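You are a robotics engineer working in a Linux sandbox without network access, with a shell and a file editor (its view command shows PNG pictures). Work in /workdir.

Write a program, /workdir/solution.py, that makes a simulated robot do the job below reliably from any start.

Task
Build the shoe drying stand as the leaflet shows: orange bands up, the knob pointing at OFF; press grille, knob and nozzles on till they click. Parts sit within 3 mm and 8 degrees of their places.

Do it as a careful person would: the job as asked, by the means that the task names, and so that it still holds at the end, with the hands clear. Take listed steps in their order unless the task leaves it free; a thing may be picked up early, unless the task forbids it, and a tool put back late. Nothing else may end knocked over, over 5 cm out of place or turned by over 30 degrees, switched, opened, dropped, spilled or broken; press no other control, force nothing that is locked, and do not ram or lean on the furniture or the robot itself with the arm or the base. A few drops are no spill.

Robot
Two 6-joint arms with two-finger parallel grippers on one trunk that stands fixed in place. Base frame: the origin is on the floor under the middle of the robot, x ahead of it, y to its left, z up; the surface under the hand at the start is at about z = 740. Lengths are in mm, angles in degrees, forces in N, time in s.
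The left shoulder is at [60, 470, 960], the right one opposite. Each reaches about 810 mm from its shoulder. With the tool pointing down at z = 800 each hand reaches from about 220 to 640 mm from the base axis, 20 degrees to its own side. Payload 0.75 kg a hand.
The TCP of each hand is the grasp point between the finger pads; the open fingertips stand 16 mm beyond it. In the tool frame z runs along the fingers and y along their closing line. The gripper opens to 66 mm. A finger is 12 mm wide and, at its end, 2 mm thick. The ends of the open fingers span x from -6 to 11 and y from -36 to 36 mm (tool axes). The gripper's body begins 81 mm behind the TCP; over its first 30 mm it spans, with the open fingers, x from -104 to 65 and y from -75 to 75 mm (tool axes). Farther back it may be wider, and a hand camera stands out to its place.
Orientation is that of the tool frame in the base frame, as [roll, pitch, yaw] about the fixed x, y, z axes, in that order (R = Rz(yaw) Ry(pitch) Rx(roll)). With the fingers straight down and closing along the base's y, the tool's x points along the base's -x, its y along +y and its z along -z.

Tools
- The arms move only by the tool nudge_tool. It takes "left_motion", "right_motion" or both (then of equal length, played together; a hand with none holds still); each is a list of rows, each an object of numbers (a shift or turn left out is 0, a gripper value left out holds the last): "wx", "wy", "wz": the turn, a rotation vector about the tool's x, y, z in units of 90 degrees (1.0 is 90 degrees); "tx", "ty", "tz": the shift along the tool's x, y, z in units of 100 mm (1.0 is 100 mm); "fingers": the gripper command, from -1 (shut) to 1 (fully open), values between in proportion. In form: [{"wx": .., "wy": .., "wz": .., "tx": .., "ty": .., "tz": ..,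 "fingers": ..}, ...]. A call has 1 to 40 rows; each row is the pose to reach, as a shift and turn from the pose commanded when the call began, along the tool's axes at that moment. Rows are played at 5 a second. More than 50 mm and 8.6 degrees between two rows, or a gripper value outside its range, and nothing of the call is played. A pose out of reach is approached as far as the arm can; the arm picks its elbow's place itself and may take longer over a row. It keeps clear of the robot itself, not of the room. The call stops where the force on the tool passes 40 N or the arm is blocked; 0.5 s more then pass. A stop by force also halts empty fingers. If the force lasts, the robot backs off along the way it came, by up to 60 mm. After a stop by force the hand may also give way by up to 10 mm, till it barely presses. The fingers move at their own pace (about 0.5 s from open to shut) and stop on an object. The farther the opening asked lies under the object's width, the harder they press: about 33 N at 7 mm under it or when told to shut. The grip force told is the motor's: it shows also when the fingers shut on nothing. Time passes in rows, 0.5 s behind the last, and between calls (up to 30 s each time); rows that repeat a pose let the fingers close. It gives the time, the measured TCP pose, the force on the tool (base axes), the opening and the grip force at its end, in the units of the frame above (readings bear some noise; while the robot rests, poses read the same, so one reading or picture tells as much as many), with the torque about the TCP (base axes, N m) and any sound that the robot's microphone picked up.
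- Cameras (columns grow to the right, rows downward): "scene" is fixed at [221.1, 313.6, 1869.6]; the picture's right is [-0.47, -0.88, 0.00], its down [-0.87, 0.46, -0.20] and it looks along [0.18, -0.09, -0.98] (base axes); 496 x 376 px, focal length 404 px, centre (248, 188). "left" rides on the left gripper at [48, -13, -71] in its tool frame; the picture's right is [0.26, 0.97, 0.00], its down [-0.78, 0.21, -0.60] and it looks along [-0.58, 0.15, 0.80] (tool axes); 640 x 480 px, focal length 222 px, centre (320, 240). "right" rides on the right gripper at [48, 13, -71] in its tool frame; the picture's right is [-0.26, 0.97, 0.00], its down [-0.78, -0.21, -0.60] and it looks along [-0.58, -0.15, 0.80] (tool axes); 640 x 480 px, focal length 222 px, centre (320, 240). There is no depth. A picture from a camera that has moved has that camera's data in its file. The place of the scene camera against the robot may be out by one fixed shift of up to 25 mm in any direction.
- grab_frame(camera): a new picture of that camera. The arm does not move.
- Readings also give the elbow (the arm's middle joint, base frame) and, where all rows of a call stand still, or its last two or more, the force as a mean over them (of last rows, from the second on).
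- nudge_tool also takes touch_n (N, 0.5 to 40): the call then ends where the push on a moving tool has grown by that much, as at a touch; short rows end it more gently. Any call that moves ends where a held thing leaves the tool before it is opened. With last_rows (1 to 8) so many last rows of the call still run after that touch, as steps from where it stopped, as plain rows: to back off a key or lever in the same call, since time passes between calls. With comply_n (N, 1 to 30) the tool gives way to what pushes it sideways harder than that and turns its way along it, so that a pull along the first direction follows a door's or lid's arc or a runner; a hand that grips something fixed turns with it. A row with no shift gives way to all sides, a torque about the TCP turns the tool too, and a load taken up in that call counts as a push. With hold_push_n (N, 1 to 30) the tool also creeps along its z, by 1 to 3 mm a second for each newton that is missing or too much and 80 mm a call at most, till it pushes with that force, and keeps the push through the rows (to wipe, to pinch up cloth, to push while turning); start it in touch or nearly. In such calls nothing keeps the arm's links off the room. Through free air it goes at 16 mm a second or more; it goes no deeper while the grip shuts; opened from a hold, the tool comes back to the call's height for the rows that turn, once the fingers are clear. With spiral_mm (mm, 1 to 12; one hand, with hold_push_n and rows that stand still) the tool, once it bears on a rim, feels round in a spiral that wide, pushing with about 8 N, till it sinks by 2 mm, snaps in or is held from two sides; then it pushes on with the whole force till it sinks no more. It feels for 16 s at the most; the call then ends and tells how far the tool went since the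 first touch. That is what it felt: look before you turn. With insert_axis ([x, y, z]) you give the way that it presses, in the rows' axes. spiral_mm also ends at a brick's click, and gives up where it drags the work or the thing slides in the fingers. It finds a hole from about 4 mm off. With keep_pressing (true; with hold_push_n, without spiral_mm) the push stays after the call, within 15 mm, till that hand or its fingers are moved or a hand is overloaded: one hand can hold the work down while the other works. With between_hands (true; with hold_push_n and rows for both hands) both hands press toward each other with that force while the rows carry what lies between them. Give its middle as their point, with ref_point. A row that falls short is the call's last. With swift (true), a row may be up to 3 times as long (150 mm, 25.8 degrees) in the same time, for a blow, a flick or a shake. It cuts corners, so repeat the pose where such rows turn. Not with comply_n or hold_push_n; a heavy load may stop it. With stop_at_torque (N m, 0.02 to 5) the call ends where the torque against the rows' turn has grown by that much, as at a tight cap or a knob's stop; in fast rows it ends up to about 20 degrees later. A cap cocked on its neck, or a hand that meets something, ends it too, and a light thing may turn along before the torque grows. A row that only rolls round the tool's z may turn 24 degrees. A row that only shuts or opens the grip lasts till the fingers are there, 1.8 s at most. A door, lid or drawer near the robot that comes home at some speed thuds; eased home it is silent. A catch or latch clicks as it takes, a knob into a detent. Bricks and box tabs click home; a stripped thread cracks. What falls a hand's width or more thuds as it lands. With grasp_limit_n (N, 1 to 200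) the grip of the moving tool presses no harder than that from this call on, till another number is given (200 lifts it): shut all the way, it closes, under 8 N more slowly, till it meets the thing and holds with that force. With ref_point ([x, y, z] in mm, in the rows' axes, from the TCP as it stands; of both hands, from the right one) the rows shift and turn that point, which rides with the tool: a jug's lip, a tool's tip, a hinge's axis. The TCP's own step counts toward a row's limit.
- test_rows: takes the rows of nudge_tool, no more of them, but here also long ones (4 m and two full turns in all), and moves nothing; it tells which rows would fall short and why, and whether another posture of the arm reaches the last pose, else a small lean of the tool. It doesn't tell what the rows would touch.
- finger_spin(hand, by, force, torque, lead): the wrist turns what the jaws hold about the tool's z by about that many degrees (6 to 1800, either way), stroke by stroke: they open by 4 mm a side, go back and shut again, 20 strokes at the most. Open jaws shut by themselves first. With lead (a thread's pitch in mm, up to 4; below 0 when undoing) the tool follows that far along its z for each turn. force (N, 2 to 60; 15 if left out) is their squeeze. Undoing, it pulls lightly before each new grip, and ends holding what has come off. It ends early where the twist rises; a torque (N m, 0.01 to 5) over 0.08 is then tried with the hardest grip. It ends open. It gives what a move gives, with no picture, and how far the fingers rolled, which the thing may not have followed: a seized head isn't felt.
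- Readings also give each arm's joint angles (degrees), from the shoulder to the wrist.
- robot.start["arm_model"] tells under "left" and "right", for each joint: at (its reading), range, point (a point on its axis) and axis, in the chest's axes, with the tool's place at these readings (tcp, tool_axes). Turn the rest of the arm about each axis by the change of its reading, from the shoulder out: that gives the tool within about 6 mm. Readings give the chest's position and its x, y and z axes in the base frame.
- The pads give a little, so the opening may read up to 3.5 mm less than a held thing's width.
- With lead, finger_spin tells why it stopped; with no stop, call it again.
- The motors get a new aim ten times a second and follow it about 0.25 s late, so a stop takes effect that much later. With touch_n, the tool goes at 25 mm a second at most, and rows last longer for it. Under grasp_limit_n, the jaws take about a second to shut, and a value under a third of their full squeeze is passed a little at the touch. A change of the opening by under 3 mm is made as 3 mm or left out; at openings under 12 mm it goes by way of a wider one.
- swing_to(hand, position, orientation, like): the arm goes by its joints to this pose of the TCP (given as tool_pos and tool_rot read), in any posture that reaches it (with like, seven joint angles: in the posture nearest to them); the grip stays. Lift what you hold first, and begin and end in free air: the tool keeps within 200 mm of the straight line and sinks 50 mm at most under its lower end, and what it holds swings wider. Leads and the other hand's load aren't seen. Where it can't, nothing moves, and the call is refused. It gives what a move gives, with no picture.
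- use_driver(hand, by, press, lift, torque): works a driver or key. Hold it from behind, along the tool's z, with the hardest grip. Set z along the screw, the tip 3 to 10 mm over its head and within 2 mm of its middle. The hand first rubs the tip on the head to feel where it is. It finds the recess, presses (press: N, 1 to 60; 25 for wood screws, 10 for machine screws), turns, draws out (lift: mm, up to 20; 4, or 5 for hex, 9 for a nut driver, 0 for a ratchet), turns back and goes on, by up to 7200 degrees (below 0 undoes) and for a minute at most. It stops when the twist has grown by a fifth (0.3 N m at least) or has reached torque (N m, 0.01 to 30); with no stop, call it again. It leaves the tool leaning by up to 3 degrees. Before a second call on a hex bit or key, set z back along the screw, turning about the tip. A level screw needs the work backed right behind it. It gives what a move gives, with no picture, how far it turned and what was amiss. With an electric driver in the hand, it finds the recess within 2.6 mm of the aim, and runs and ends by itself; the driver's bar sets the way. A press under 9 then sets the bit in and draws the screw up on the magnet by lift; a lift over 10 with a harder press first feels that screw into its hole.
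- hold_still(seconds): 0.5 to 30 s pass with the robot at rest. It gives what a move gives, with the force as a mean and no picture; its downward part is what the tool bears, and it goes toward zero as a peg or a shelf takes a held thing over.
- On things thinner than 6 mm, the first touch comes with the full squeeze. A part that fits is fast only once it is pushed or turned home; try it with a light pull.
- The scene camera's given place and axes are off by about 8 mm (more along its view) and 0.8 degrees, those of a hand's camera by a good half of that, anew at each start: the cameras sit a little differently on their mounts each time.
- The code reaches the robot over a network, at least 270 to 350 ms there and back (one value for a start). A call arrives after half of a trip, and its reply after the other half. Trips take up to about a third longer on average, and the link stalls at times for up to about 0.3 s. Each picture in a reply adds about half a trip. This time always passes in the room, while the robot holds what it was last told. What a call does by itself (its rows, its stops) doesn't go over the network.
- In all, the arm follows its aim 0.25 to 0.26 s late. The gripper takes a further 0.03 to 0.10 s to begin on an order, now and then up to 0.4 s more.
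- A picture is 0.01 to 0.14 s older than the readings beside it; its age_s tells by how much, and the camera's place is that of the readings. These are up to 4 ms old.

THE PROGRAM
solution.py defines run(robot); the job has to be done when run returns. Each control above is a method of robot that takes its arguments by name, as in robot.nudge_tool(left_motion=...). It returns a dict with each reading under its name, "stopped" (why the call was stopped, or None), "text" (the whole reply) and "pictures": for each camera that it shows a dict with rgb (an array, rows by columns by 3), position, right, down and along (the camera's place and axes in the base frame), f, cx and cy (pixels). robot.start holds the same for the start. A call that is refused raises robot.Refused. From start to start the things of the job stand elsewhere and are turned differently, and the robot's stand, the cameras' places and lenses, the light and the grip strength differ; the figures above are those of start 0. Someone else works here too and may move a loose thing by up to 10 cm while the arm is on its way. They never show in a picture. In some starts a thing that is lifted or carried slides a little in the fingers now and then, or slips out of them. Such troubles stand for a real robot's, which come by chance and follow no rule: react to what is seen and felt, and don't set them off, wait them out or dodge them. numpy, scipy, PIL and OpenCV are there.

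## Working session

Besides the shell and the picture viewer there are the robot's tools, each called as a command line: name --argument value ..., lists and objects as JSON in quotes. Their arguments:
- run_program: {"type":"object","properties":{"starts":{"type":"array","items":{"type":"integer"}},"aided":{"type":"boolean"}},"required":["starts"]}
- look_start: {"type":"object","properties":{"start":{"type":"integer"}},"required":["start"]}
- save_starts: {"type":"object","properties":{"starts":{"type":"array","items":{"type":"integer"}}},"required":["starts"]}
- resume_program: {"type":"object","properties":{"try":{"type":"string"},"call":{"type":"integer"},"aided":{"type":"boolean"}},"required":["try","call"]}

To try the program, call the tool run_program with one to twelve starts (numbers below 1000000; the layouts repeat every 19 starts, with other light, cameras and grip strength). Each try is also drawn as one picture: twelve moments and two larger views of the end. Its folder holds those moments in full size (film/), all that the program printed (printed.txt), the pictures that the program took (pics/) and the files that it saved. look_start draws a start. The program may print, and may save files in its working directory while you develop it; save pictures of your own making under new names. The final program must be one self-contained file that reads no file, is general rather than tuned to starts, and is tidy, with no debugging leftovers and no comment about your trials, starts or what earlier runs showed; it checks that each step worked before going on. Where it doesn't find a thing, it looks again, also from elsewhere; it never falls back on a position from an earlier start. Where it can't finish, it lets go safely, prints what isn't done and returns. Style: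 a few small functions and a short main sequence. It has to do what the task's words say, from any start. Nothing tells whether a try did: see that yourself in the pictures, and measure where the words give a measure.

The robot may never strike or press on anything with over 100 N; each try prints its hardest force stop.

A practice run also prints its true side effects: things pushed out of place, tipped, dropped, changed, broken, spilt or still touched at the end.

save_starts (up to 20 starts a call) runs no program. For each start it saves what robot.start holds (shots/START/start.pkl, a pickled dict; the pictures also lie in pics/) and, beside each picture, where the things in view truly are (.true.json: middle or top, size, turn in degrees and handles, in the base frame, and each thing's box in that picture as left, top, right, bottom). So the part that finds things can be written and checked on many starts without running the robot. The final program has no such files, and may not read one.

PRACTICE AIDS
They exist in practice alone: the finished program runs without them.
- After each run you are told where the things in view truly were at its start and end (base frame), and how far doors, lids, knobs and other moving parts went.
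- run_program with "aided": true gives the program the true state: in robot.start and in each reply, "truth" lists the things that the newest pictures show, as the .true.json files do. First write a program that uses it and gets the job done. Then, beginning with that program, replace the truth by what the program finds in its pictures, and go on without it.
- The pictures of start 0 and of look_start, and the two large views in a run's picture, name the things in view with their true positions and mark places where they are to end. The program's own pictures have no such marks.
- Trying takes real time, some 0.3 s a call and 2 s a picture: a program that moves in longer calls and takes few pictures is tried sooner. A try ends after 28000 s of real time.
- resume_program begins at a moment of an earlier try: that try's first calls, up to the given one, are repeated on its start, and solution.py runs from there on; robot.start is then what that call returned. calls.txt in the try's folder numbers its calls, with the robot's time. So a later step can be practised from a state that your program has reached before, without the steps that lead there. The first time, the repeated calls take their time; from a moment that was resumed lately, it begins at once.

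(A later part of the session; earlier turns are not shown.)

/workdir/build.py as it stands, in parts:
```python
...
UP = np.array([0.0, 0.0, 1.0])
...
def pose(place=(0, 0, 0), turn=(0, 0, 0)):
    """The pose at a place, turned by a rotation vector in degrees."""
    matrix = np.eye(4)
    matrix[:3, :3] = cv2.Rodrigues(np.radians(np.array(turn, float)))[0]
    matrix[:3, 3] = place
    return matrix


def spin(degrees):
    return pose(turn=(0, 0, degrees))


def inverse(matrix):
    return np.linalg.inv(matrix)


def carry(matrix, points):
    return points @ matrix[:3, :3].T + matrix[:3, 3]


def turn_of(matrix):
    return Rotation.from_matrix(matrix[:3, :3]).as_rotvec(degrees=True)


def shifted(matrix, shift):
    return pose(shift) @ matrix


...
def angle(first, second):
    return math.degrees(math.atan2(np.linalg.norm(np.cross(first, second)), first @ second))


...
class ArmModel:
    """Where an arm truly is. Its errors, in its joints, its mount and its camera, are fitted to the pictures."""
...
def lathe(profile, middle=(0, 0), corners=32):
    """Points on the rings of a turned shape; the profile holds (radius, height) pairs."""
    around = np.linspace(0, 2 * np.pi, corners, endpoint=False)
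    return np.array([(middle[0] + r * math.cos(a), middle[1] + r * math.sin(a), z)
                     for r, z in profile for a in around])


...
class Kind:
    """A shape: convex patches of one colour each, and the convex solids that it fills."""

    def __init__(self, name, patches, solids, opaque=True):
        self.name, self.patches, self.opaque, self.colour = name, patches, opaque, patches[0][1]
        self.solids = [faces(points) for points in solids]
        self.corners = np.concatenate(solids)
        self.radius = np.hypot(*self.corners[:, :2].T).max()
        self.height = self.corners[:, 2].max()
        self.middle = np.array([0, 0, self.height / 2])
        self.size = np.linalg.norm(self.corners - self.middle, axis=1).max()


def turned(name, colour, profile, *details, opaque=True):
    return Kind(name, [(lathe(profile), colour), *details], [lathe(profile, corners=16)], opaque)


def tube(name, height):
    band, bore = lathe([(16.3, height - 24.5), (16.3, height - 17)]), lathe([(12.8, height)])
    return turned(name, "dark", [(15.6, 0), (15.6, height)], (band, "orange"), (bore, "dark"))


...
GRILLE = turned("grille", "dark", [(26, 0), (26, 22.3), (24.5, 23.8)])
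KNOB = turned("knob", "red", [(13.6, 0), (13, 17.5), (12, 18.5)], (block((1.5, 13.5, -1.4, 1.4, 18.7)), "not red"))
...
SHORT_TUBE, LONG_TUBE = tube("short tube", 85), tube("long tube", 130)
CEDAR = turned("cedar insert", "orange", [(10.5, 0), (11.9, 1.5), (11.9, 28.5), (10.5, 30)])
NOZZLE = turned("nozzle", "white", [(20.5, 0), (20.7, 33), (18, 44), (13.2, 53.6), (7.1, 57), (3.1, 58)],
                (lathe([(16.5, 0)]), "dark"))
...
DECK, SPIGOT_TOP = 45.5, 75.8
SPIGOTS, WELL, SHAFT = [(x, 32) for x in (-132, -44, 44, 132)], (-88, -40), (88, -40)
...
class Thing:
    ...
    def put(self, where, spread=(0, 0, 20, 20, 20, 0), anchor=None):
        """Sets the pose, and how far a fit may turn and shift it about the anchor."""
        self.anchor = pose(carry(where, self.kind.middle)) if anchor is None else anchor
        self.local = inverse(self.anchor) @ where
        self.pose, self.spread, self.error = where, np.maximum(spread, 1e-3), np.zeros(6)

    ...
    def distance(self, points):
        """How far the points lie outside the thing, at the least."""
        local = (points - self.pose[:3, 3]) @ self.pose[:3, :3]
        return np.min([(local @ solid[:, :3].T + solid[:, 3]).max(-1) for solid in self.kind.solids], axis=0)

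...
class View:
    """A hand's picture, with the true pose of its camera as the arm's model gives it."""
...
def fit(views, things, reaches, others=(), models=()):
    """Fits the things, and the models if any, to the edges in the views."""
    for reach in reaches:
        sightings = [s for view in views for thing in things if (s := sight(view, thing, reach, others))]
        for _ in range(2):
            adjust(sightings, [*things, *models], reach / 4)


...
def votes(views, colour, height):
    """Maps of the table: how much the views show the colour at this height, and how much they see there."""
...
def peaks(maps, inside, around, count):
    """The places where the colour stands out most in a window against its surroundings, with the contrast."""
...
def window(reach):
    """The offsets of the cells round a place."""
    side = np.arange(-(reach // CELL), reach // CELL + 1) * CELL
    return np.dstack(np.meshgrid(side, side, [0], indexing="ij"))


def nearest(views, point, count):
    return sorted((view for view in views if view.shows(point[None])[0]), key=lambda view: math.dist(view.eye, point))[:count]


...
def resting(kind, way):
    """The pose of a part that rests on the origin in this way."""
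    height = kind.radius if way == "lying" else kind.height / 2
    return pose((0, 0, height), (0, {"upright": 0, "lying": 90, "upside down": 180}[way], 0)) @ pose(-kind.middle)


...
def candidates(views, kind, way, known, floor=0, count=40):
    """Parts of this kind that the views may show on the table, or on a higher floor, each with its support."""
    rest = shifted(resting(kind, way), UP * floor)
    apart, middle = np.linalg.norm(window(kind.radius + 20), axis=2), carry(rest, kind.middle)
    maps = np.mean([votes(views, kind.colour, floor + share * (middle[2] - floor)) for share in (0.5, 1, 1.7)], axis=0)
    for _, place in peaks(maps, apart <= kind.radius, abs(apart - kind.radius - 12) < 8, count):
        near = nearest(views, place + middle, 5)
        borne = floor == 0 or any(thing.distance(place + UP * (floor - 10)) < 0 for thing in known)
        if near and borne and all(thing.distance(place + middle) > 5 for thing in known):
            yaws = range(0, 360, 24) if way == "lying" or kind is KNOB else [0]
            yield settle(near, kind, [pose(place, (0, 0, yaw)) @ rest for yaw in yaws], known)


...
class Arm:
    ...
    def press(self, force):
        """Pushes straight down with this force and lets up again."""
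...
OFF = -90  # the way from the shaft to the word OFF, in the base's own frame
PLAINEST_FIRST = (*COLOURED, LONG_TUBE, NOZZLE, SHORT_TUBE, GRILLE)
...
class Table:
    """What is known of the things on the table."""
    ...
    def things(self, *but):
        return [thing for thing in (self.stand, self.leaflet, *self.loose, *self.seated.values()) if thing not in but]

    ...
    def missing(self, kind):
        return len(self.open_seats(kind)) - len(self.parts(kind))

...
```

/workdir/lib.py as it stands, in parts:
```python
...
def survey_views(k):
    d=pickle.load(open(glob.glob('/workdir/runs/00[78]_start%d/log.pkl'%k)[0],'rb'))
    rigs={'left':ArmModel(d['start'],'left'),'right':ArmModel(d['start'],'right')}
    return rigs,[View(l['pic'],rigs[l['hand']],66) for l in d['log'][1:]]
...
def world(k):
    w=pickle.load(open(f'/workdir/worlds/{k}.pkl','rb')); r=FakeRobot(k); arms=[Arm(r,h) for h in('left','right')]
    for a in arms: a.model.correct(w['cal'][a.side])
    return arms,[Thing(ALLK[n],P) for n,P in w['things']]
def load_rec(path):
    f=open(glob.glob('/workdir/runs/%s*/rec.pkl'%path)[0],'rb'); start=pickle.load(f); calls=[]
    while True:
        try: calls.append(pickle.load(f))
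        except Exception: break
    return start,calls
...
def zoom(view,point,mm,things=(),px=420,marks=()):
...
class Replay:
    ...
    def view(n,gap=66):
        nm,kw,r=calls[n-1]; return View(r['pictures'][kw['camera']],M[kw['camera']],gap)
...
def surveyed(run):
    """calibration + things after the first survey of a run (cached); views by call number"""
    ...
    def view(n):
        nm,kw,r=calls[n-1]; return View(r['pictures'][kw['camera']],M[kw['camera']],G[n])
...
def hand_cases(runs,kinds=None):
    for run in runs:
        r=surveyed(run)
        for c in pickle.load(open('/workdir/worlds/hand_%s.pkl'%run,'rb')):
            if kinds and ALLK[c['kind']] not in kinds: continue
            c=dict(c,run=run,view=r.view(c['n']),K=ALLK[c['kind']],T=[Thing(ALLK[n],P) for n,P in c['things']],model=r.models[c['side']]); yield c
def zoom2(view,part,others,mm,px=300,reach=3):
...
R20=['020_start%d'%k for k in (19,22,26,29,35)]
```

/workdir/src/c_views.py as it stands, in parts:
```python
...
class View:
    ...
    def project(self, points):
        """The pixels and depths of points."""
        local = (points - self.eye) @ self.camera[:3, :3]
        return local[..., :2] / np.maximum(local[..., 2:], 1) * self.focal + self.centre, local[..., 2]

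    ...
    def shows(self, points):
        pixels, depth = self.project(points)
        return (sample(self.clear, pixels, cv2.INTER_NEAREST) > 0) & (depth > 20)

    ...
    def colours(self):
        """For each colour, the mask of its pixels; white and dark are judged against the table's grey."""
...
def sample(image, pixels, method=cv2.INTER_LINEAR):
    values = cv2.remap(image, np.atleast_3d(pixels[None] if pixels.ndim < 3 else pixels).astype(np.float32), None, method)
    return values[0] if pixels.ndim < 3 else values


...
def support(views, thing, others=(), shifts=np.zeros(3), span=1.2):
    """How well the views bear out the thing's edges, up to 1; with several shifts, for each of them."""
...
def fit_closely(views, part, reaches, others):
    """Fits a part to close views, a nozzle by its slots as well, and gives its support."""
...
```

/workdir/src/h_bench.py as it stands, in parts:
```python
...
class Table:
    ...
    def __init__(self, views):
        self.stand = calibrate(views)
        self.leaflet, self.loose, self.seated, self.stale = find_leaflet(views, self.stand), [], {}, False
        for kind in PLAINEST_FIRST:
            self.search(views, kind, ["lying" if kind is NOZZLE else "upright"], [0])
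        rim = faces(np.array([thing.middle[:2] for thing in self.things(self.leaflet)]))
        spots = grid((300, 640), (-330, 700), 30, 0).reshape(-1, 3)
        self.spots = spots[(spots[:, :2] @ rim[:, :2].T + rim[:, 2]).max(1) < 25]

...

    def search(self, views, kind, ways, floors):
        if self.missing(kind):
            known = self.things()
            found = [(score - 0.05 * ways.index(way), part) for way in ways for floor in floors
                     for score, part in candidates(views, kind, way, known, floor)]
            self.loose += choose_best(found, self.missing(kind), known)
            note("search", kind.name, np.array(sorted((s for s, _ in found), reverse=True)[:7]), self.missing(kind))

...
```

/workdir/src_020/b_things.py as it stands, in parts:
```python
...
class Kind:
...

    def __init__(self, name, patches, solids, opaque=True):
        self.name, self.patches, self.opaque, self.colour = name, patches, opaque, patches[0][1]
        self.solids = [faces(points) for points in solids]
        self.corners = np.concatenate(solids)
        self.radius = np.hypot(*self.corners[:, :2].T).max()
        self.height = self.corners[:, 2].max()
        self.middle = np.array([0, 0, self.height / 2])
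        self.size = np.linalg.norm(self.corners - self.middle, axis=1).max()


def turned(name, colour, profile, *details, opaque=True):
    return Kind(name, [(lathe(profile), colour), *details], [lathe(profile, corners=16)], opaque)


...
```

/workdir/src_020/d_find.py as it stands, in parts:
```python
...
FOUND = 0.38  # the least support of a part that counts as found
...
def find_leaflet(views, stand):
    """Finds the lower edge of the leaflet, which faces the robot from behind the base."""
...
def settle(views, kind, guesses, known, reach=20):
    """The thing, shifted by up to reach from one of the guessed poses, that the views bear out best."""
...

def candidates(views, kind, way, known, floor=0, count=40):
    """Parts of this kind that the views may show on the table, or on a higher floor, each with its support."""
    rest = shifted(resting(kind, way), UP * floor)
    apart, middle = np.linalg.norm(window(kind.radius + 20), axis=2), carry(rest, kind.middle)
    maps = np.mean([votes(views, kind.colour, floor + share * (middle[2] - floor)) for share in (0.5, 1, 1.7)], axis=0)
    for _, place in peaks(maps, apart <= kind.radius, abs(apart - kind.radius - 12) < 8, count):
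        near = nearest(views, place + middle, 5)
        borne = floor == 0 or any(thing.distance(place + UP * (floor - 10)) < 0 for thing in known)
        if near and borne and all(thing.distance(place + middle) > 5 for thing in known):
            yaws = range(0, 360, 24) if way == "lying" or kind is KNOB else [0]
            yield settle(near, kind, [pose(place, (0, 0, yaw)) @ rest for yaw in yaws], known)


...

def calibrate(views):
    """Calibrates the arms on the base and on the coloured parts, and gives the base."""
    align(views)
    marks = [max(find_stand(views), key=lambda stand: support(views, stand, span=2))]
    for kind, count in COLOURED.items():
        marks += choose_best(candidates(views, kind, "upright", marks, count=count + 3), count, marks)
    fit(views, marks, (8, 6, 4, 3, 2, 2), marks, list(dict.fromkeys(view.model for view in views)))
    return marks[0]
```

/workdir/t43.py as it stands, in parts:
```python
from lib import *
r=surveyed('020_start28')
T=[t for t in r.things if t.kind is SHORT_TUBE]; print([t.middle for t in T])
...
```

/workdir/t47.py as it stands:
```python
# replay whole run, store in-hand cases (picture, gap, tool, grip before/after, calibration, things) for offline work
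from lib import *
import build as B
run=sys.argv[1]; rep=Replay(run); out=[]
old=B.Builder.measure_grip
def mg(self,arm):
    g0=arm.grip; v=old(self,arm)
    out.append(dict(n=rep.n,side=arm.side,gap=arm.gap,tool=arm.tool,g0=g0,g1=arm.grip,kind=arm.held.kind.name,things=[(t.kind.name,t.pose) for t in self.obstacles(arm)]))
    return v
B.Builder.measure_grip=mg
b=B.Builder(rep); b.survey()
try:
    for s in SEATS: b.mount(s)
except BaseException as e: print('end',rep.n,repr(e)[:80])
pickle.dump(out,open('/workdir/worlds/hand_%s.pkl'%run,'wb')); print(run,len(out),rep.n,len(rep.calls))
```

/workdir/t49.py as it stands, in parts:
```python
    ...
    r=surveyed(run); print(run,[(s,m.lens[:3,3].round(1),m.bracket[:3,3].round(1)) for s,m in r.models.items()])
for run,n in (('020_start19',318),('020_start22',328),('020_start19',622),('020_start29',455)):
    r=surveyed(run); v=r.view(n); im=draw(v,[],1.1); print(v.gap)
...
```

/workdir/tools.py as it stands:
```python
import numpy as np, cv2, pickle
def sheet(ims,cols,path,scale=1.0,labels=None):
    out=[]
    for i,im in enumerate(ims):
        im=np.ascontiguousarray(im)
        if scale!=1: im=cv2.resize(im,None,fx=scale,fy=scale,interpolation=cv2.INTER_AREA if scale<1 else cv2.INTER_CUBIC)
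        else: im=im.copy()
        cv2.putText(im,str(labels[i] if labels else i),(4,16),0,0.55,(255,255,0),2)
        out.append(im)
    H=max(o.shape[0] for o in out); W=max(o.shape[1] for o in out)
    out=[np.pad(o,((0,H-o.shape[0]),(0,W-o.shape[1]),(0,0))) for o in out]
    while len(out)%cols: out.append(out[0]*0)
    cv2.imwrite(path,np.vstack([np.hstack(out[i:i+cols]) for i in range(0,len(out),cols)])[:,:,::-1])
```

View /tmp/a.png

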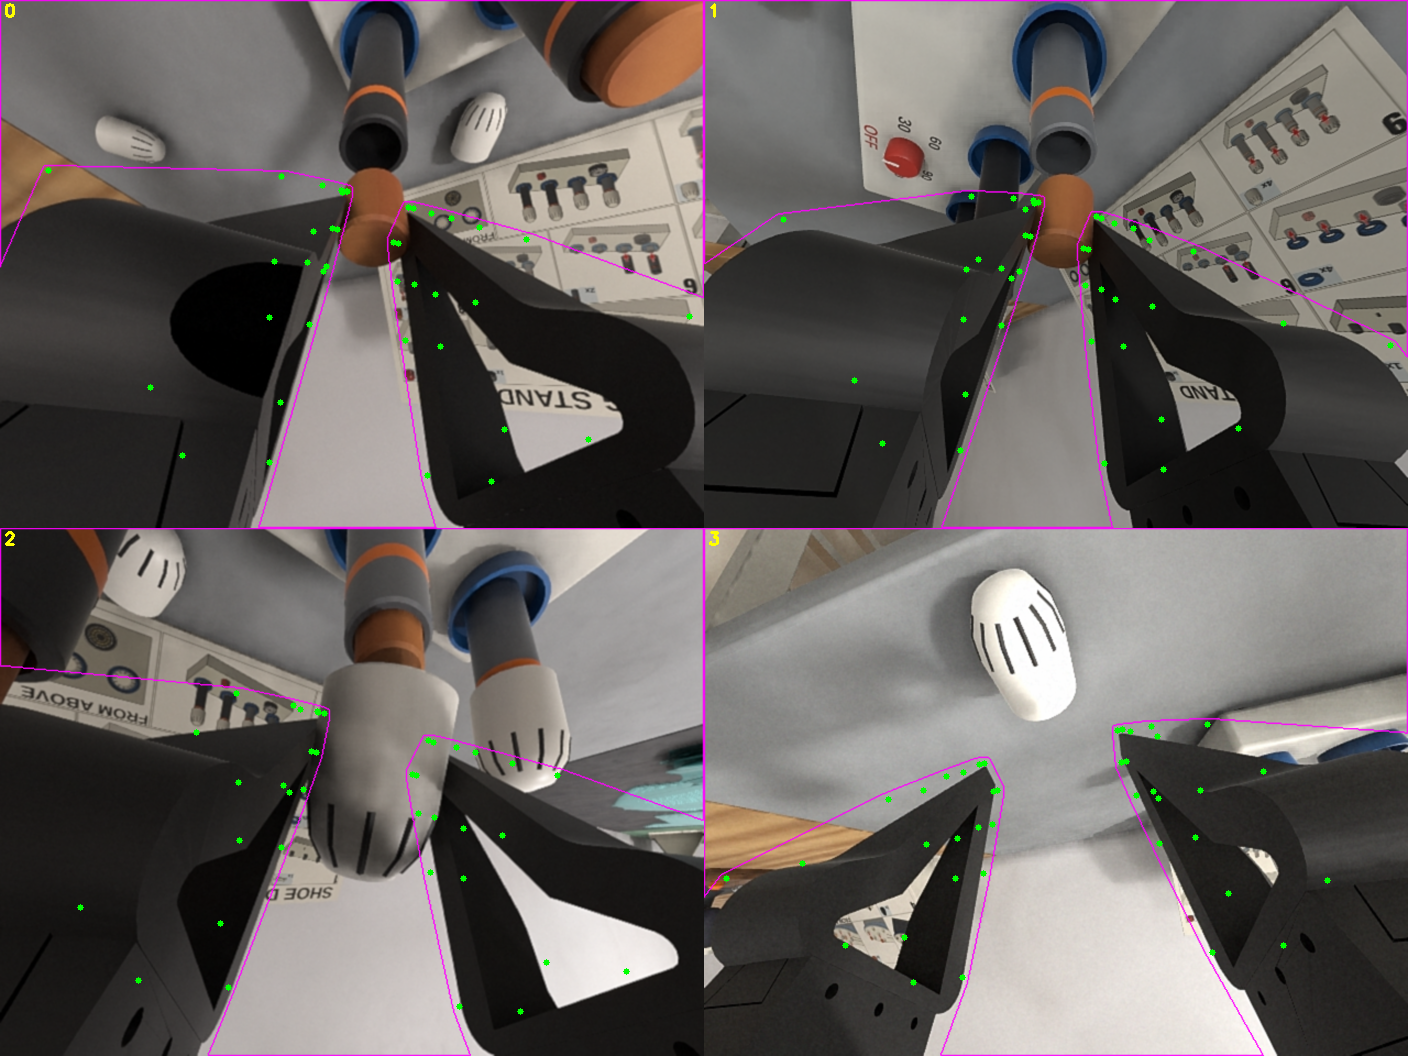

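```bash
cd /workdir; cat > t50.py <<'EOF'
from lib import *
ims=[];lab=[]
for run,n in (('020_start19',97),('020_start22',98),('020_start26',100),('020_start29',96),('020_start35',97),('020_start28',114)):
    r=surveyed(run); stand=r.things[0]; shaft=carry(stand.pose,np.array([*SHAFT,DECK+19.7]))
    V=[r.view(n)]+sorted([v for v in (r.view(m) for m in r.shots if n<m<470) if v.shows(shaft[None]+np.array([[0,0,0],[15,0,0],[-15,0,0],[0,15,0],[0,-15,0]])).all() and angle(v.eye-shaft,UP)<50],key=lambda v:np.linalg.norm(v.eye-shaft))[:2]
    for v in V:
        k=Thing(KNOB,stand.pose@pose((*SHAFT,DECK+1),(0,0,OFF))); k.put(k.pose,(0,0,15,3,3,1)); fit([v],[k],(5,3,2,2),[])
        c=inverse(stand.pose)@k.pose; x,y=np.meshgrid(np.linspace(-20,20,240),np.linspace(20,-20,240))
        P=carry(stand.pose,np.dstack([x+c[0,3],y+c[1,3],0*x+c[2,3]+18.6])); im=np.clip(sample(v.rgb,v.project(P)[0],cv2.INTER_CUBIC),0,255).astype(np.uint8)
        cv2.line(im,(120,0),(120,125),(0,255,0),1); cv2.line(im,(120,205),(120,240),(0,255,0),1); ims.append(im); lab.append('%s %.1f'%(run[-2:],k.error[2]))
    while len(ims)%3: ims.append(im*0); lab.append('')
sheet(ims,6,'/tmp/a.png',labels=lab)
EOF
rm -f /tmp/a.png; python t50.py
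```

```text
(no output)
```

View /tmp/a.png

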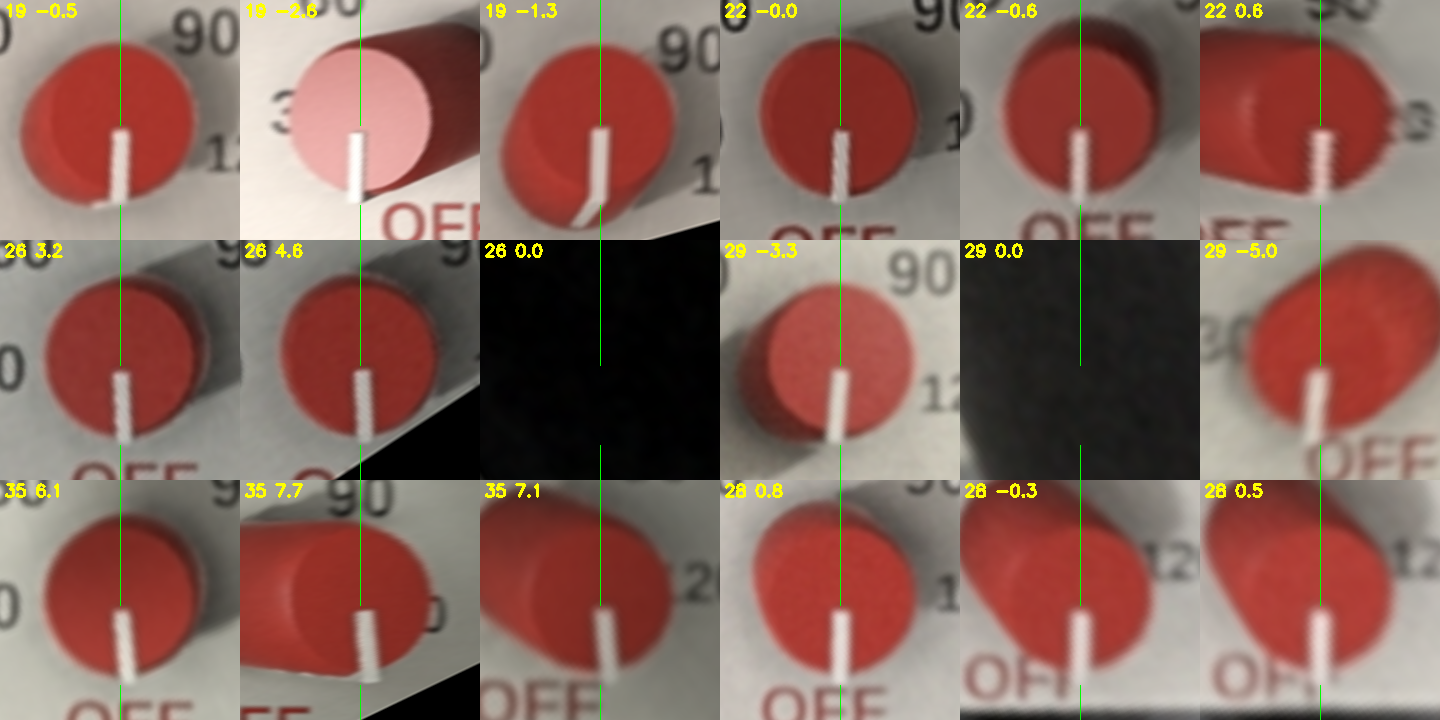

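```bash
cd /workdir; cat > t51.py <<'EOF'
from lib import *
ims=[];lab=[]
def rect(v,P):
    x,y=np.meshgrid(np.linspace(-18,18,240),np.linspace(18,-18,240))
    Q=carry(P@spin(90),np.dstack([x,y,0*x+18.6])); im=np.clip(sample(v.rgb,v.project(Q)[0],cv2.INTER_CUBIC),0,255).astype(np.uint8)
    cv2.line(im,(120,0),(120,125),(0,255,0),1); cv2.line(im,(120,215),(120,240),(0,255,0),1); return im
rows=[[],[],[],[]]
for c in hand_cases(R20,[KNOB]):
    v=c['view']; old=Thing(KNOB,c['tool']@c['g1']); part=Thing(KNOB,old.pose); part.put(c['tool']@c['g0'],(1.5,5,8,3,1.5,3),c['tool'])
    s=fit_closely([v],part,(10,7,5,3,2),c['T']); d=turn_of(inverse(old.pose)@part.pose); print(c['run'],s,d,(part.pose-old.pose)[:3,3])
    rows[0].append(zoom2(v,old,c['T'],22,240)); rows[1].append(rect(v,old.pose)); rows[2].append(zoom2(v,part,c['T'],22,240)); rows[3].append(rect(v,part.pose))
sheet(sum(rows,[]),5,'/tmp/a.png')
EOF
rm -f /tmp/a.png; python t51.py
```

```text
020_start19 0.7307527693835172 [-1.08  0.01 -1.27] [-0.05  0.04 -0.31]
020_start22 0.5703300739156789 [0.16 0.04 0.08] [-0.01 -0.03 -0.06]
020_start26 0.6057124891142914 [ 0.01  0.07 -0.08] [-0.1   0.09 -0.15]
020_start29 0.7128800944848495 [ 0.01 -0.15 -0.53] [ 0.04 -0.04  0.1 ]
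020_start35 0.6570800700657804 [-0.02 -0.31  1.05] [-0.09  0.06  0.28]
```

View /tmp/a.png

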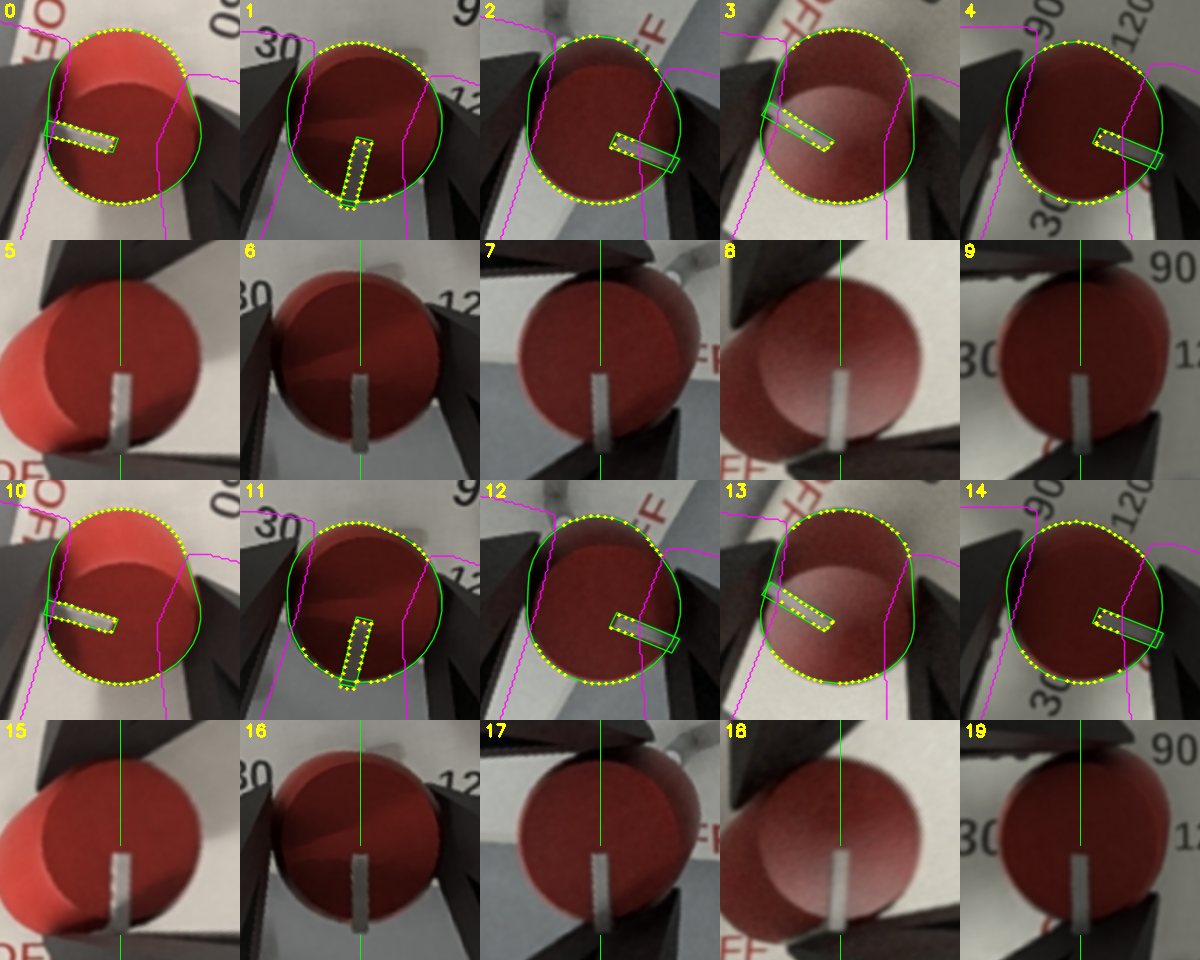

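```bash
cd /workdir
cat > sub.py <<'EOF'
def sub(path, a, b):
    s = open('/workdir/src/'+path).read()
    assert s.count(a) == 1, (path, a, s.count(a))
    open('/workdir/src/'+path, 'w').write(s.replace(a, b))
EOF
python - <<'EOF'
from sub import sub
sub('b_things.py','''    band, bore = lathe([(16.3, height - 24.5), (16.3, height - 17)]), lathe([(12.8, height)])
    return turned(name, "dark", [(15.6, 0), (15.6, height)], (band, "orange"), (bore, "dark"))
''','''    """A tube may be as grey as the table, so its band comes first and counts double."""
    band, wall = lathe([(16.3, height - 24.5), (16.3, height - 17)]), [(15.6, 0), (15.6, height)]
    patches = [(band, "orange"), (band, "orange"), (lathe(wall), "dark"), (lathe([(12.8, height)]), "dark")]
    return Kind(name, patches, [lathe(wall, corners=16)])
''')
sub('b_things.py','''    """A shape: convex patches of one colour each, and the convex solids that it fills."""''','''    """A shape: convex patches of one colour each, the first to spot it by, and the convex solids that it fills."""''')
sub('d_find.py','''    rest = shifted(resting(kind, way), UP * floor)
    apart, middle = np.linalg.norm(window(kind.radius + 20), axis=2), carry(rest, kind.middle)
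    maps = np.mean([votes(views, kind.colour, floor + share * (middle[2] - floor)) for share in (0.5, 1, 1.7)], axis=0)
    for _, place in peaks(maps, apart <= kind.radius, abs(apart - kind.radius - 12) < 8, count):
''','''    rest = shifted(resting(kind, way), UP * floor)
    patch = carry(rest, kind.patches[0][0])
    low, high = patch.min(0), patch.max(0)
    rest, middle = shifted(rest, (low + high) * (-0.5, -0.5, 0)), UP * (low + high) / 2
    apart = np.linalg.norm(window(kind.radius + 20), axis=2)
    maps = np.mean([votes(views, kind.colour, low[2] + share * (high - low)[2]) for share in (0.25, 0.5, 0.85)], axis=0)
    for _, place in peaks(maps, apart <= kind.radius, abs(apart - kind.radius - 12) < 8, count):
''')
EOF
cat > t52.py <<'EOF'
# survey check: scores of true parts against the best false candidate
from lib import *
import build as B
def check(name,views,k):
    W=world(k%19)[1]; log={}
    old=B.choose_best
    def cb(found,count,known):
        found=list(found); ch=old(found,count,known)
        if found: log[found[0][1].kind]=(found,ch,known)
        return ch
    B.choose_best=cb; t0=time.time(); t=Table(views); B.choose_best=old
    M=t.stand.pose@inverse(W[0].pose); o=''
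    for kind in (LONG_TUBE,SHORT_TUBE,NOZZLE,GRILLE,CEDAR):
        found,ch,known=log[kind]; tr=np.array([carry(M,w.middle) for w in W if w.kind is kind])
        d=np.array([np.linalg.norm(tr-p.middle,axis=1) for s,p in found]); sc=np.array([s for s,p in found])
        free=np.array([min(x.distance(p.middle) for x in known+[c for c in ch if c is not p])>0.8*min(kind.radius,kind.height/2) for s,p in found])
        o+=' %s %.2f/%.2f'%(kind.name[:3],min(sc[d[:,j]<14].max(initial=0) for j in range(len(tr))),sc[(d.min(1)>14)&free].max(initial=0))
    print(name,o,[k.name for k in PLAINEST_FIRST if t.missing(k)],'%.0fs'%(time.time()-t0),flush=True)
for a in sys.argv[1:]:
    if a.isdigit(): check(a,survey_views(int(a))[1],int(a))
    else:
        start,calls=load_rec(a); M={s:ArmModel(start,s) for s in('left','right')}
        V=[View(r['pictures'][kw['camera']],M[kw['camera']],66) for n,kw,r in calls if n=='grab_frame'][:18]; check(a,V,int(a.split('start')[1]))
EOF
(python t52.py 020_start28 020_start19 020_start22 020_start26 020_start29 020_start35 016_start21 016_start24 016_start25 016_start27 0 1 2 3 > o1.txt 2>&1 &); sleep 3; timeout 570 python t52.py 4 5 6 7 8 9 10 11 12 13 14 15 16 17 18; sleep 5; cat o1.txt
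```

```text
4  lon 0.79/0.17 sho 0.61/0.18 noz 0.69/0.27 gri 0.88/0.53 ced 0.82/0.31 [] 22s
5  lon 0.80/0.19 sho 0.00/0.21 noz 0.56/0.45 gri 0.81/0.46 ced 0.52/0.31 ['short tube'] 20s
6  lon 0.00/0.16 sho 0.74/0.18 noz 0.73/0.28 gri 0.90/0.36 ced 0.74/0.32 ['long tube'] 20s
7  lon 0.87/0.20 sho 0.75/0.19 noz 0.66/0.32 gri 0.82/0.55 ced 0.86/0.28 [] 21s
8  lon 0.80/0.23 sho 0.23/0.17 noz 0.57/0.21 gri 0.89/0.44 ced 0.78/0.32 ['short tube'] 25s
9  lon 0.82/0.11 sho 0.60/0.13 noz 0.63/0.29 gri 0.84/0.47 ced 0.83/0.30 [] 20s
10  lon 0.76/0.19 sho 0.68/0.19 noz 0.65/0.30 gri 0.62/0.55 ced 0.65/0.36 [] 24s
11  lon 0.82/0.17 sho 0.51/0.24 noz 0.69/0.29 gri 0.81/0.37 ced 0.81/0.47 [] 25s
12  lon 0.76/0.15 sho 0.44/0.22 noz 0.71/0.31 gri 0.90/0.48 ced 0.70/0.37 [] 25s
13  lon 0.79/0.31 sho 0.67/0.17 noz 0.74/0.25 gri 0.76/0.46 ced 0.81/0.35 [] 26s
14  lon 0.72/0.20 sho 0.00/0.17 noz 0.66/0.26 gri 0.84/0.45 ced 0.71/0.35 ['short tube'] 24s
15  lon 0.82/0.16 sho 0.64/0.18 noz 0.65/0.22 gri 0.91/0.55 ced 0.75/0.33 [] 24s
16  lon 0.79/0.16 sho 0.55/0.22 noz 0.70/0.26 gri 0.66/0.41 ced 0.73/0.34 [] 23s
17  lon 0.84/0.39 sho 0.72/0.16 noz 0.58/0.33 gri 0.89/0.46 ced 0.85/0.37 [] 23s
18  lon 0.82/0.14 sho 0.64/0.15 noz 0.56/0.35 gri 0.79/0.36 ced 0.81/0.36 [] 22s
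020_start28  lon 0.81/0.13 sho 0.00/0.21 noz 0.58/0.33 gri 0.85/0.60 ced 0.84/0.33 ['short tube'] 21s
020_start19  lon 0.00/0.21 sho 0.00/0.35 noz 0.74/0.31 gri 0.90/0.36 ced 0.82/0.32 ['long tube', 'short tube'] 20s
020_start22  lon 0.79/0.12 sho 0.74/0.15 noz 0.64/0.26 gri 0.91/0.31 ced 0.79/0.30 [] 20s
020_start26  lon 0.85/0.23 sho 0.75/0.17 noz 0.73/0.30 gri 0.86/0.64 ced 0.86/0.35 [] 22s
020_start29  lon 0.76/0.19 sho 0.71/0.21 noz 0.74/0.29 gri 0.74/0.63 ced 0.79/0.27 [] 24s
020_start35  lon 0.75/0.15 sho 0.59/0.16 noz 0.75/0.31 gri 0.66/0.41 ced 0.71/0.34 [] 25s
016_start21  lon 0.72/0.13 sho 0.00/0.18 noz 0.73/0.24 gri 0.78/0.52 ced 0.76/0.35 ['short tube'] 24s
016_start24  lon 0.84/0.23 sho 0.57/0.22 noz 0.73/0.39 gri 0.85/0.61 ced 0.43/0.33 [] 24s
016_start25  lon 0.00/0.13 sho 0.77/0.17 noz 0.67/0.29 gri 0.88/0.32 ced 0.66/0.29 ['long tube'] 24s
016_start27  lon 0.83/0.25 sho 0.00/0.22 noz 0.47/0.32 gri 0.90/0.46 ced 0.85/0.40 ['short tube'] 24s
0  lon 0.85/0.19 sho 0.00/0.23 noz 0.63/0.33 gri 0.90/0.38 ced 0.84/0.33 ['short tube'] 26s
1  lon 0.65/0.16 sho 0.58/0.18 noz 0.65/0.28 gri 0.92/0.53 ced 0.85/0.30 [] 23s
2  lon 0.76/0.17 sho 0.00/0.17 noz 0.75/0.27 gri 0.77/0.46 ced 0.80/0.36 ['short tube'] 22s
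3  lon 0.76/0.16 sho 0.72/0.18 noz 0.61/0.29 gri 0.90/0.36 ced 0.79/0.34 [] 22s
```

```bash
cd /workdir; cat > t53.py <<'EOF'
from lib import *
ims=[];lab=[]
for run in ('020_start28','020_start26','020_start29','020_start35'):
    r=surveyed(run); V=[r.view(n) for n in r.first]; known=[t for t in r.things if t.kind is not GRILLE and not (t.kind is SHORT_TUBE and run.endswith('28'))]
    f=sorted(candidates(V,GRILLE,'upright',known),key=lambda p:-p[0])[:2]
    for s,p in f:
        for v in nearest(V,p.middle,3): ims.append(zoom(v,p.middle,55,[p],px=200)); lab.append('%s %.2f'%(run[-2:],s))
for run,xy in (('020_start28',(369,69)),('020_start19',(328,55))):
    r=surveyed(run); V=[r.view(n) for n in r.first]; p=np.array([*xy,800.])
    for v in nearest(V,p,3):
        ims.append(zoom(v,p,55,px=200)); lab.append(run[-2:]); v.rgb=np.dstack([v.colours['orange']]*3); ims.append(zoom(v,p,55,px=200)); lab.append('')
sheet(ims,6,'/tmp/a.png',labels=lab)
EOF
rm -f /tmp/a.png; python t53.py
```

```text
(no output)
```

View /tmp/a.png

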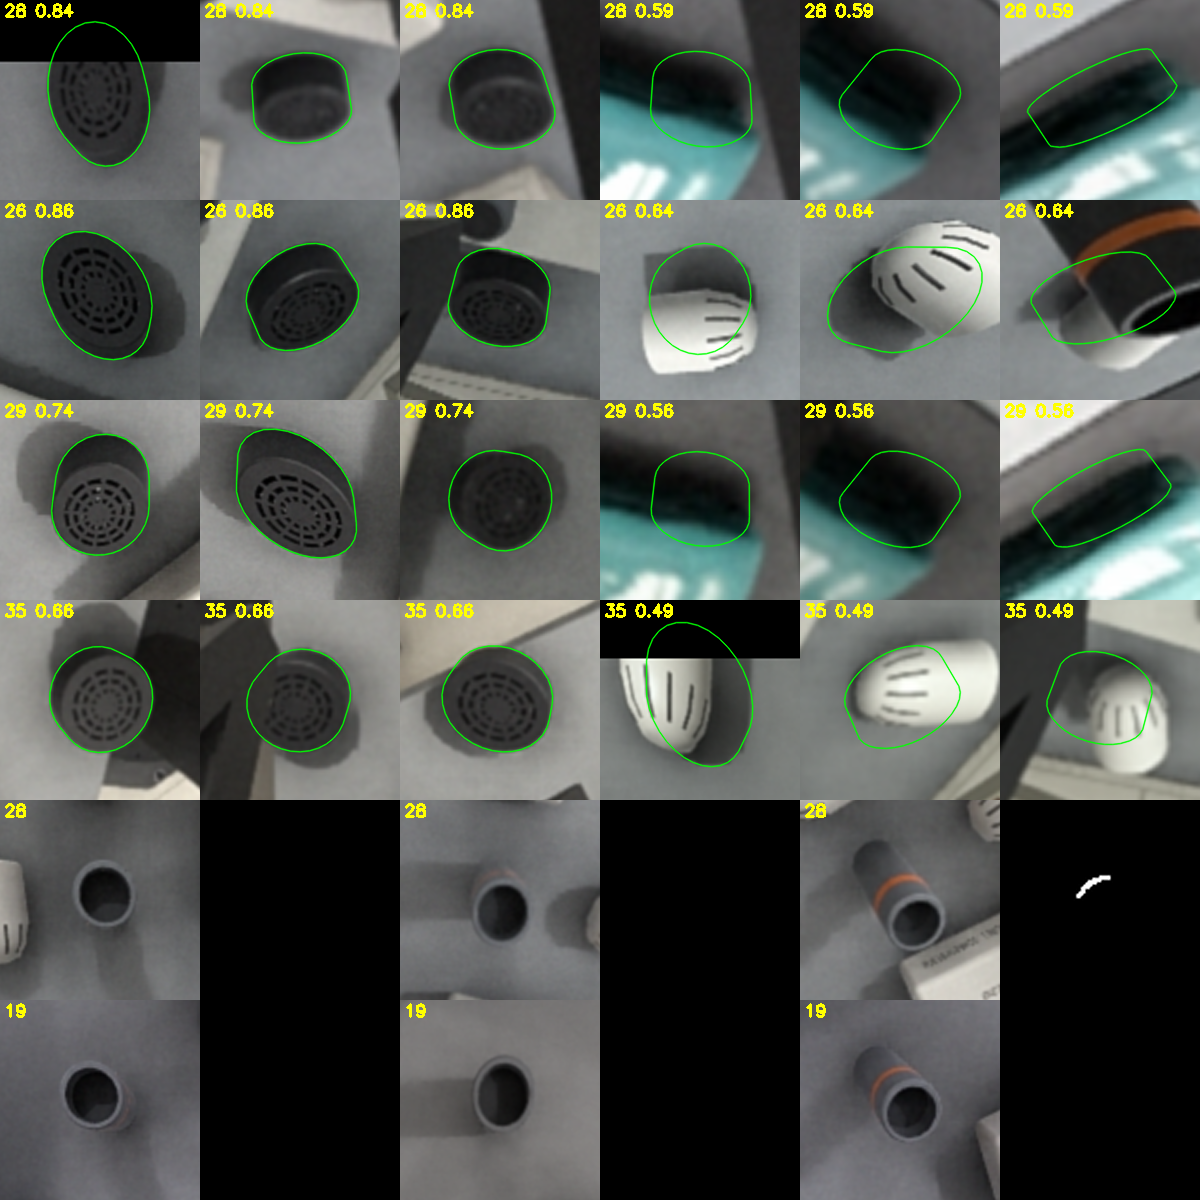

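```bash
cd /workdir; python - <<'EOF'
from sub import sub
sub('b_things.py','''    """A tube may be as grey as the table, so its band comes first and counts double."""
    band, wall = lathe([(16.3, height - 24.5), (16.3, height - 17)]), [(15.6, 0), (15.6, height)]
    patches = [(band, "orange"), (band, "orange"), (lathe(wall), "dark"), (lathe([(12.8, height)]), "dark")]
    return Kind(name, patches, [lathe(wall, corners=16)])
''','''    """A tube may be as grey as the table, so it is also spotted by its bore and its band, which counts double."""
    band, bore = (lathe([(16.3, height - 24.5), (16.3, height - 17)]), "orange"), (lathe([(12.8, height)]), "dark")
    return turned(name, "dark", [(15.6, 0), (15.6, height)], bore, band, band, marks=3)
''')
sub('b_things.py','''the first to spot it by, and''','''the first few as marks to spot it by, and''')
sub('b_things.py','''    def __init__(self, name, patches, solids, opaque=True):
        self.name, self.patches, self.opaque, self.colour = name, patches, opaque, patches[0][1]''','''    def __init__(self, name, patches, solids, opaque=True, marks=1):
        self.name, self.patches, self.marks, self.opaque, self.colour = name, patches, patches[:marks], opaque, patches[0][1]''')
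sub('b_things.py','''def turned(name, colour, profile, *details, opaque=True):
    return Kind(name, [(lathe(profile), colour), *details], [lathe(profile, corners=16)], opaque)''','''def turned(name, colour, profile, *details, **more):
    return Kind(name, [(lathe(profile), colour), *details], [lathe(profile, corners=16)], **more)''')
s=open('src/d_find.py').read(); a=s.index('def candidates'); b=s.index('def calibrate')
s=s[:a]+'''def candidates(views, kind, way, known, floor=0, count=30):
    """Parts of this kind that the views may show on the table, or on a higher floor, each with its support."""
    rest, apart = shifted(resting(kind, way), UP * floor), np.linalg.norm(window(kind.radius + 20), axis=2)
    yaws = range(0, 360, 24) if way == "lying" or kind is KNOB else [0]
    for points, colour in kind.marks:
        low, high = carry(rest, points).min(0), carry(rest, points).max(0)
        middle = (low + high) / 2
        maps = np.mean([votes(views, colour, low[2] + share * (high - low)[2]) for share in (0.25, 0.5, 0.85)], axis=0)
        for _, place in peaks(maps, apart <= kind.radius, abs(apart - kind.radius - 12) < 8, count):
            mark = place + UP * middle[2]
            borne = floor == 0 or any(thing.distance(place + UP * (floor - 10)) < 0 for thing in known)
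            if borne and all(thing.distance(mark) > 5 for thing in known) and (near := nearest(views, mark, 6)):
                yield settle(near, kind, [pose(place, (0, 0, yaw)) @ shifted(rest, middle * (-1, -1, 0)) for yaw in yaws], known)


def choose_best(found, count, known, doubt=lambda part: 0):
    """Up to count of the candidates that are well borne out and have room beside the known things."""
    chosen = []
    for score, part in sorted(found, key=lambda pair: doubt(pair[1]) - pair[0]):
        body = carry(part.pose, np.linspace(part.kind.corners, part.kind.middle, 4))
        if score > FOUND and len(chosen) < count and all(thing.distance(body).min() > -5 for thing in known + chosen):
            chosen.append(part)
    return chosen


'''+s[b:]
open('src/d_find.py','w').write(s)
sub('h_bench.py','''            self.loose += choose_best(found, self.missing(kind), known)''','''            self.loose += choose_best(found, self.missing(kind), known, self.doubt)''')
sub('h_bench.py','''    def search(self''','''    def doubt(self, part):
        """Far from the base, or where a close look found nothing, a candidate is less likely to be real."""
        return math.dist(part.middle, self.stand.middle) / 4000 + 0.2 * sum(math.dist(part.middle, place) < 25 for place in self.blanks)

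    def search(self''')
sub('h_bench.py','''        self.leaflet, self.loose, self.seated, self.stale = find_leaflet(views, self.stand), [], {}, False''','''        self.leaflet, self.loose, self.seated, self.blanks, self.stale = find_leaflet(views, self.stand), [], {}, [], False''')
s=open('t52.py').read()
s=s.replace("def cb(found,count,known):","def cb(found,count,known,*a):").replace("old(found,count,known)","old(found,count,known,*a)")
s=s.replace("min(x.distance(p.middle) for x in known+[c for c in ch if c is not p])>0.8*min(kind.radius,kind.height/2)","min(x.distance(carry(p.pose,np.linspace(kind.corners,kind.middle,4))).min() for x in known+[c for c in ch if c is not p])>-5")
open('t52.py','w').write(s)
EOF
(python t52.py 020_start28 020_start19 020_start22 020_start26 020_start29 020_start35 016_start21 016_start24 016_start25 016_start27 0 1 2 3 > o1.txt 2>&1 &); sleep 3; timeout 570 python t52.py 4 5 6 7 8 9 10 11 12 13 14 15 16 17 18; sleep 5; cat o1.txt
```

```text
4  lon 0.82/0.45 sho 0.63/0.24 noz 0.65/0.27 gri 0.88/0.53 ced 0.83/0.32 [] 33s
5  lon 0.82/0.20 sho 0.61/0.25 noz 0.73/0.28 gri 0.79/0.48 ced 0.44/0.32 [] 32s
6  lon 0.69/0.29 sho 0.75/0.24 noz 0.73/0.24 gri 0.91/0.34 ced 0.73/0.23 [] 30s
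7  lon 0.87/0.29 sho 0.77/0.25 noz 0.66/0.27 gri 0.84/0.56 ced 0.82/0.30 [] 32s
8  lon 0.80/0.26 sho 0.52/0.17 noz 0.57/0.21 gri 0.90/0.43 ced 0.81/0.35 [] 31s
9  lon 0.84/0.35 sho 0.59/0.31 noz 0.69/0.18 gri 0.85/0.45 ced 0.83/0.31 [] 31s
10  lon 0.77/0.34 sho 0.75/0.21 noz 0.70/0.28 gri 0.59/0.54 ced 0.65/0.36 [] 32s
11  lon 0.83/0.47 sho 0.53/0.33 noz 0.70/0.27 gri 0.83/0.17 ced 0.81/0.47 [] 34s
12  lon 0.78/0.26 sho 0.54/0.22 noz 0.70/0.32 gri 0.91/0.47 ced 0.74/0.38 [] 35s
13  lon 0.84/0.30 sho 0.68/0.16 noz 0.76/0.27 gri 0.78/0.46 ced 0.81/0.38 [] 37s
14  lon 0.75/0.25 sho 0.53/0.16 noz 0.65/0.26 gri 0.88/0.45 ced 0.72/0.35 [] 32s
15  lon 0.83/0.24 sho 0.69/0.16 noz 0.65/0.21 gri 0.92/0.59 ced 0.77/0.30 [] 32s
16  lon 0.79/0.26 sho 0.59/0.22 noz 0.71/0.24 gri 0.70/0.36 ced 0.76/0.37 [] 34s
17  lon 0.85/0.44 sho 0.73/0.26 noz 0.47/0.34 gri 0.89/0.42 ced 0.85/0.37 [] 31s
18  lon 0.81/0.41 sho 0.71/0.30 noz 0.67/0.39 gri 0.83/0.37 ced 0.82/0.38 [] 30s
020_start28  lon 0.82/0.35 sho 0.47/0.39 noz 0.72/0.35 gri 0.85/0.59 ced 0.84/0.30 [] 31s
020_start19  lon 0.82/0.33 sho 0.51/0.29 noz 0.74/0.32 gri 0.86/0.29 ced 0.82/0.26 [] 32s
020_start22  lon 0.79/0.37 sho 0.76/0.25 noz 0.63/0.25 gri 0.93/0.28 ced 0.79/0.25 [] 31s
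020_start26  lon 0.86/0.29 sho 0.77/0.20 noz 0.71/0.29 gri 0.87/0.62 ced 0.84/0.34 [] 31s
020_start29  lon 0.78/0.31 sho 0.76/0.21 noz 0.75/0.28 gri 0.76/0.62 ced 0.79/0.28 [] 33s
020_start35  lon 0.75/0.28 sho 0.61/0.19 noz 0.74/0.31 gri 0.70/0.40 ced 0.74/0.38 [] 33s
016_start21  lon 0.71/0.27 sho 0.72/0.21 noz 0.73/0.24 gri 0.79/0.52 ced 0.76/0.27 [] 31s
016_start24  lon 0.84/0.22 sho 0.57/0.28 noz 0.73/0.21 gri 0.86/0.60 ced 0.43/0.35 [] 38s
016_start25  lon 0.69/0.31 sho 0.77/0.19 noz 0.67/0.28 gri 0.89/0.32 ced 0.67/0.25 [] 34s
016_start27  lon 0.84/0.25 sho 0.47/0.24 noz 0.47/0.32 gri 0.91/0.47 ced 0.85/0.41 [] 36s
0  lon 0.85/0.27 sho 0.59/0.21 noz 0.64/0.34 gri 0.84/0.21 ced 0.84/0.34 [] 34s
1  lon 0.71/0.29 sho 0.57/0.17 noz 0.66/0.29 gri 0.93/0.56 ced 0.86/0.31 [] 33s
2  lon 0.75/0.27 sho 0.71/0.20 noz 0.75/0.26 gri 0.77/0.44 ced 0.80/0.35 [] 32s
3  lon 0.76/0.29 sho 0.74/0.19 noz 0.61/0.26 gri 0.91/0.26 ced 0.79/0.25 [] 32s
```

```bash
cd /workdir; cat > t54.py <<'EOF'
from lib import *
import build as B
ims=[];lab=[]
def views_of(a):
    if a.isdigit(): return survey_views(int(a))[1]
    start,calls=load_rec(a); M={s:ArmModel(start,s) for s in('left','right')}
    return [View(r['pictures'][kw['camera']],M[kw['camera']],66) for n,kw,r in calls if n=='grab_frame'][:18]
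for a,kind,true in (('016_start24',CEDAR,1),('016_start27',NOZZLE,1),('020_start28',SHORT_TUBE,1),('020_start26',GRILLE,0),('10',GRILLE,1),('10',GRILLE,0),('11',CEDAR,0))[int(sys.argv[1])::2]:
    V=views_of(a); log={}; old=B.choose_best
    def cb(found,count,known,*x):
        found=list(found); ch=old(found,count,known,*x); log[found[0][1].kind]=(found,ch,known); return ch
    B.choose_best=cb; t=Table(V); B.choose_best=old
    found,ch,known=log[kind]
    if true: s,p=min(((s,p) for s,p in found if p in ch),key=lambda x:x[0])
    else: s,p=max(((s,p) for s,p in found if min(x.distance(carry(p.pose,np.linspace(kind.corners,kind.middle,4))).min() for x in known+ch)>-5),key=lambda x:x[0])
    print(a,kind.name,s,p.middle,support(nearest(V,p.middle,6),p,t.things()))
    for v in nearest(V,p.middle,6): ims.append(zoom(v,p.middle,max(kind.size*1.4,40),[p],px=190)); lab.append('%s %.2f'%(a[-2:],support([v],p,known)))
    while len(ims)%6: ims.append(ims[0]*0); lab.append('')
sheet(ims,6,'/tmp/p%s.png'%sys.argv[1],labels=lab)
EOF
rm -f /tmp/a.png; (python t54.py 1 > o1.txt 2>&1 &) ; sleep 2; python t54.py 0; cat o1.txt; python -c "
import cv2,numpy as np
cv2.imwrite('/tmp/a.png',np.vstack([cv2.imread('/tmp/p%d.png'%i) for i in (0,1)]))"
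```

```text
016_start24 cedar insert 0.43160782720809593 [294.13 451.51 755.  ] 0.683170947322139
020_start28 short tube 0.4723516582942509 [371.61  69.34 782.5 ] 0.4723516582942509
10 grille 0.5858411613116435 [538.66  35.94 751.9 ] 0.648904819518705
11 cedar insert 0.46545849877434814 [274.9  303.64 755.  ] 0.583477485064164
016_start27 nozzle 0.4724514338278001 [567.73 532.04 760.7 ] 0.6504962612427386
020_start26 grille 0.6166202219408387 [381.88 923.67 751.9 ] 0.6166202219408387
10 grille 0.5390510896710324 [561.83 929.45 751.9 ] 0.5390510896710324
```

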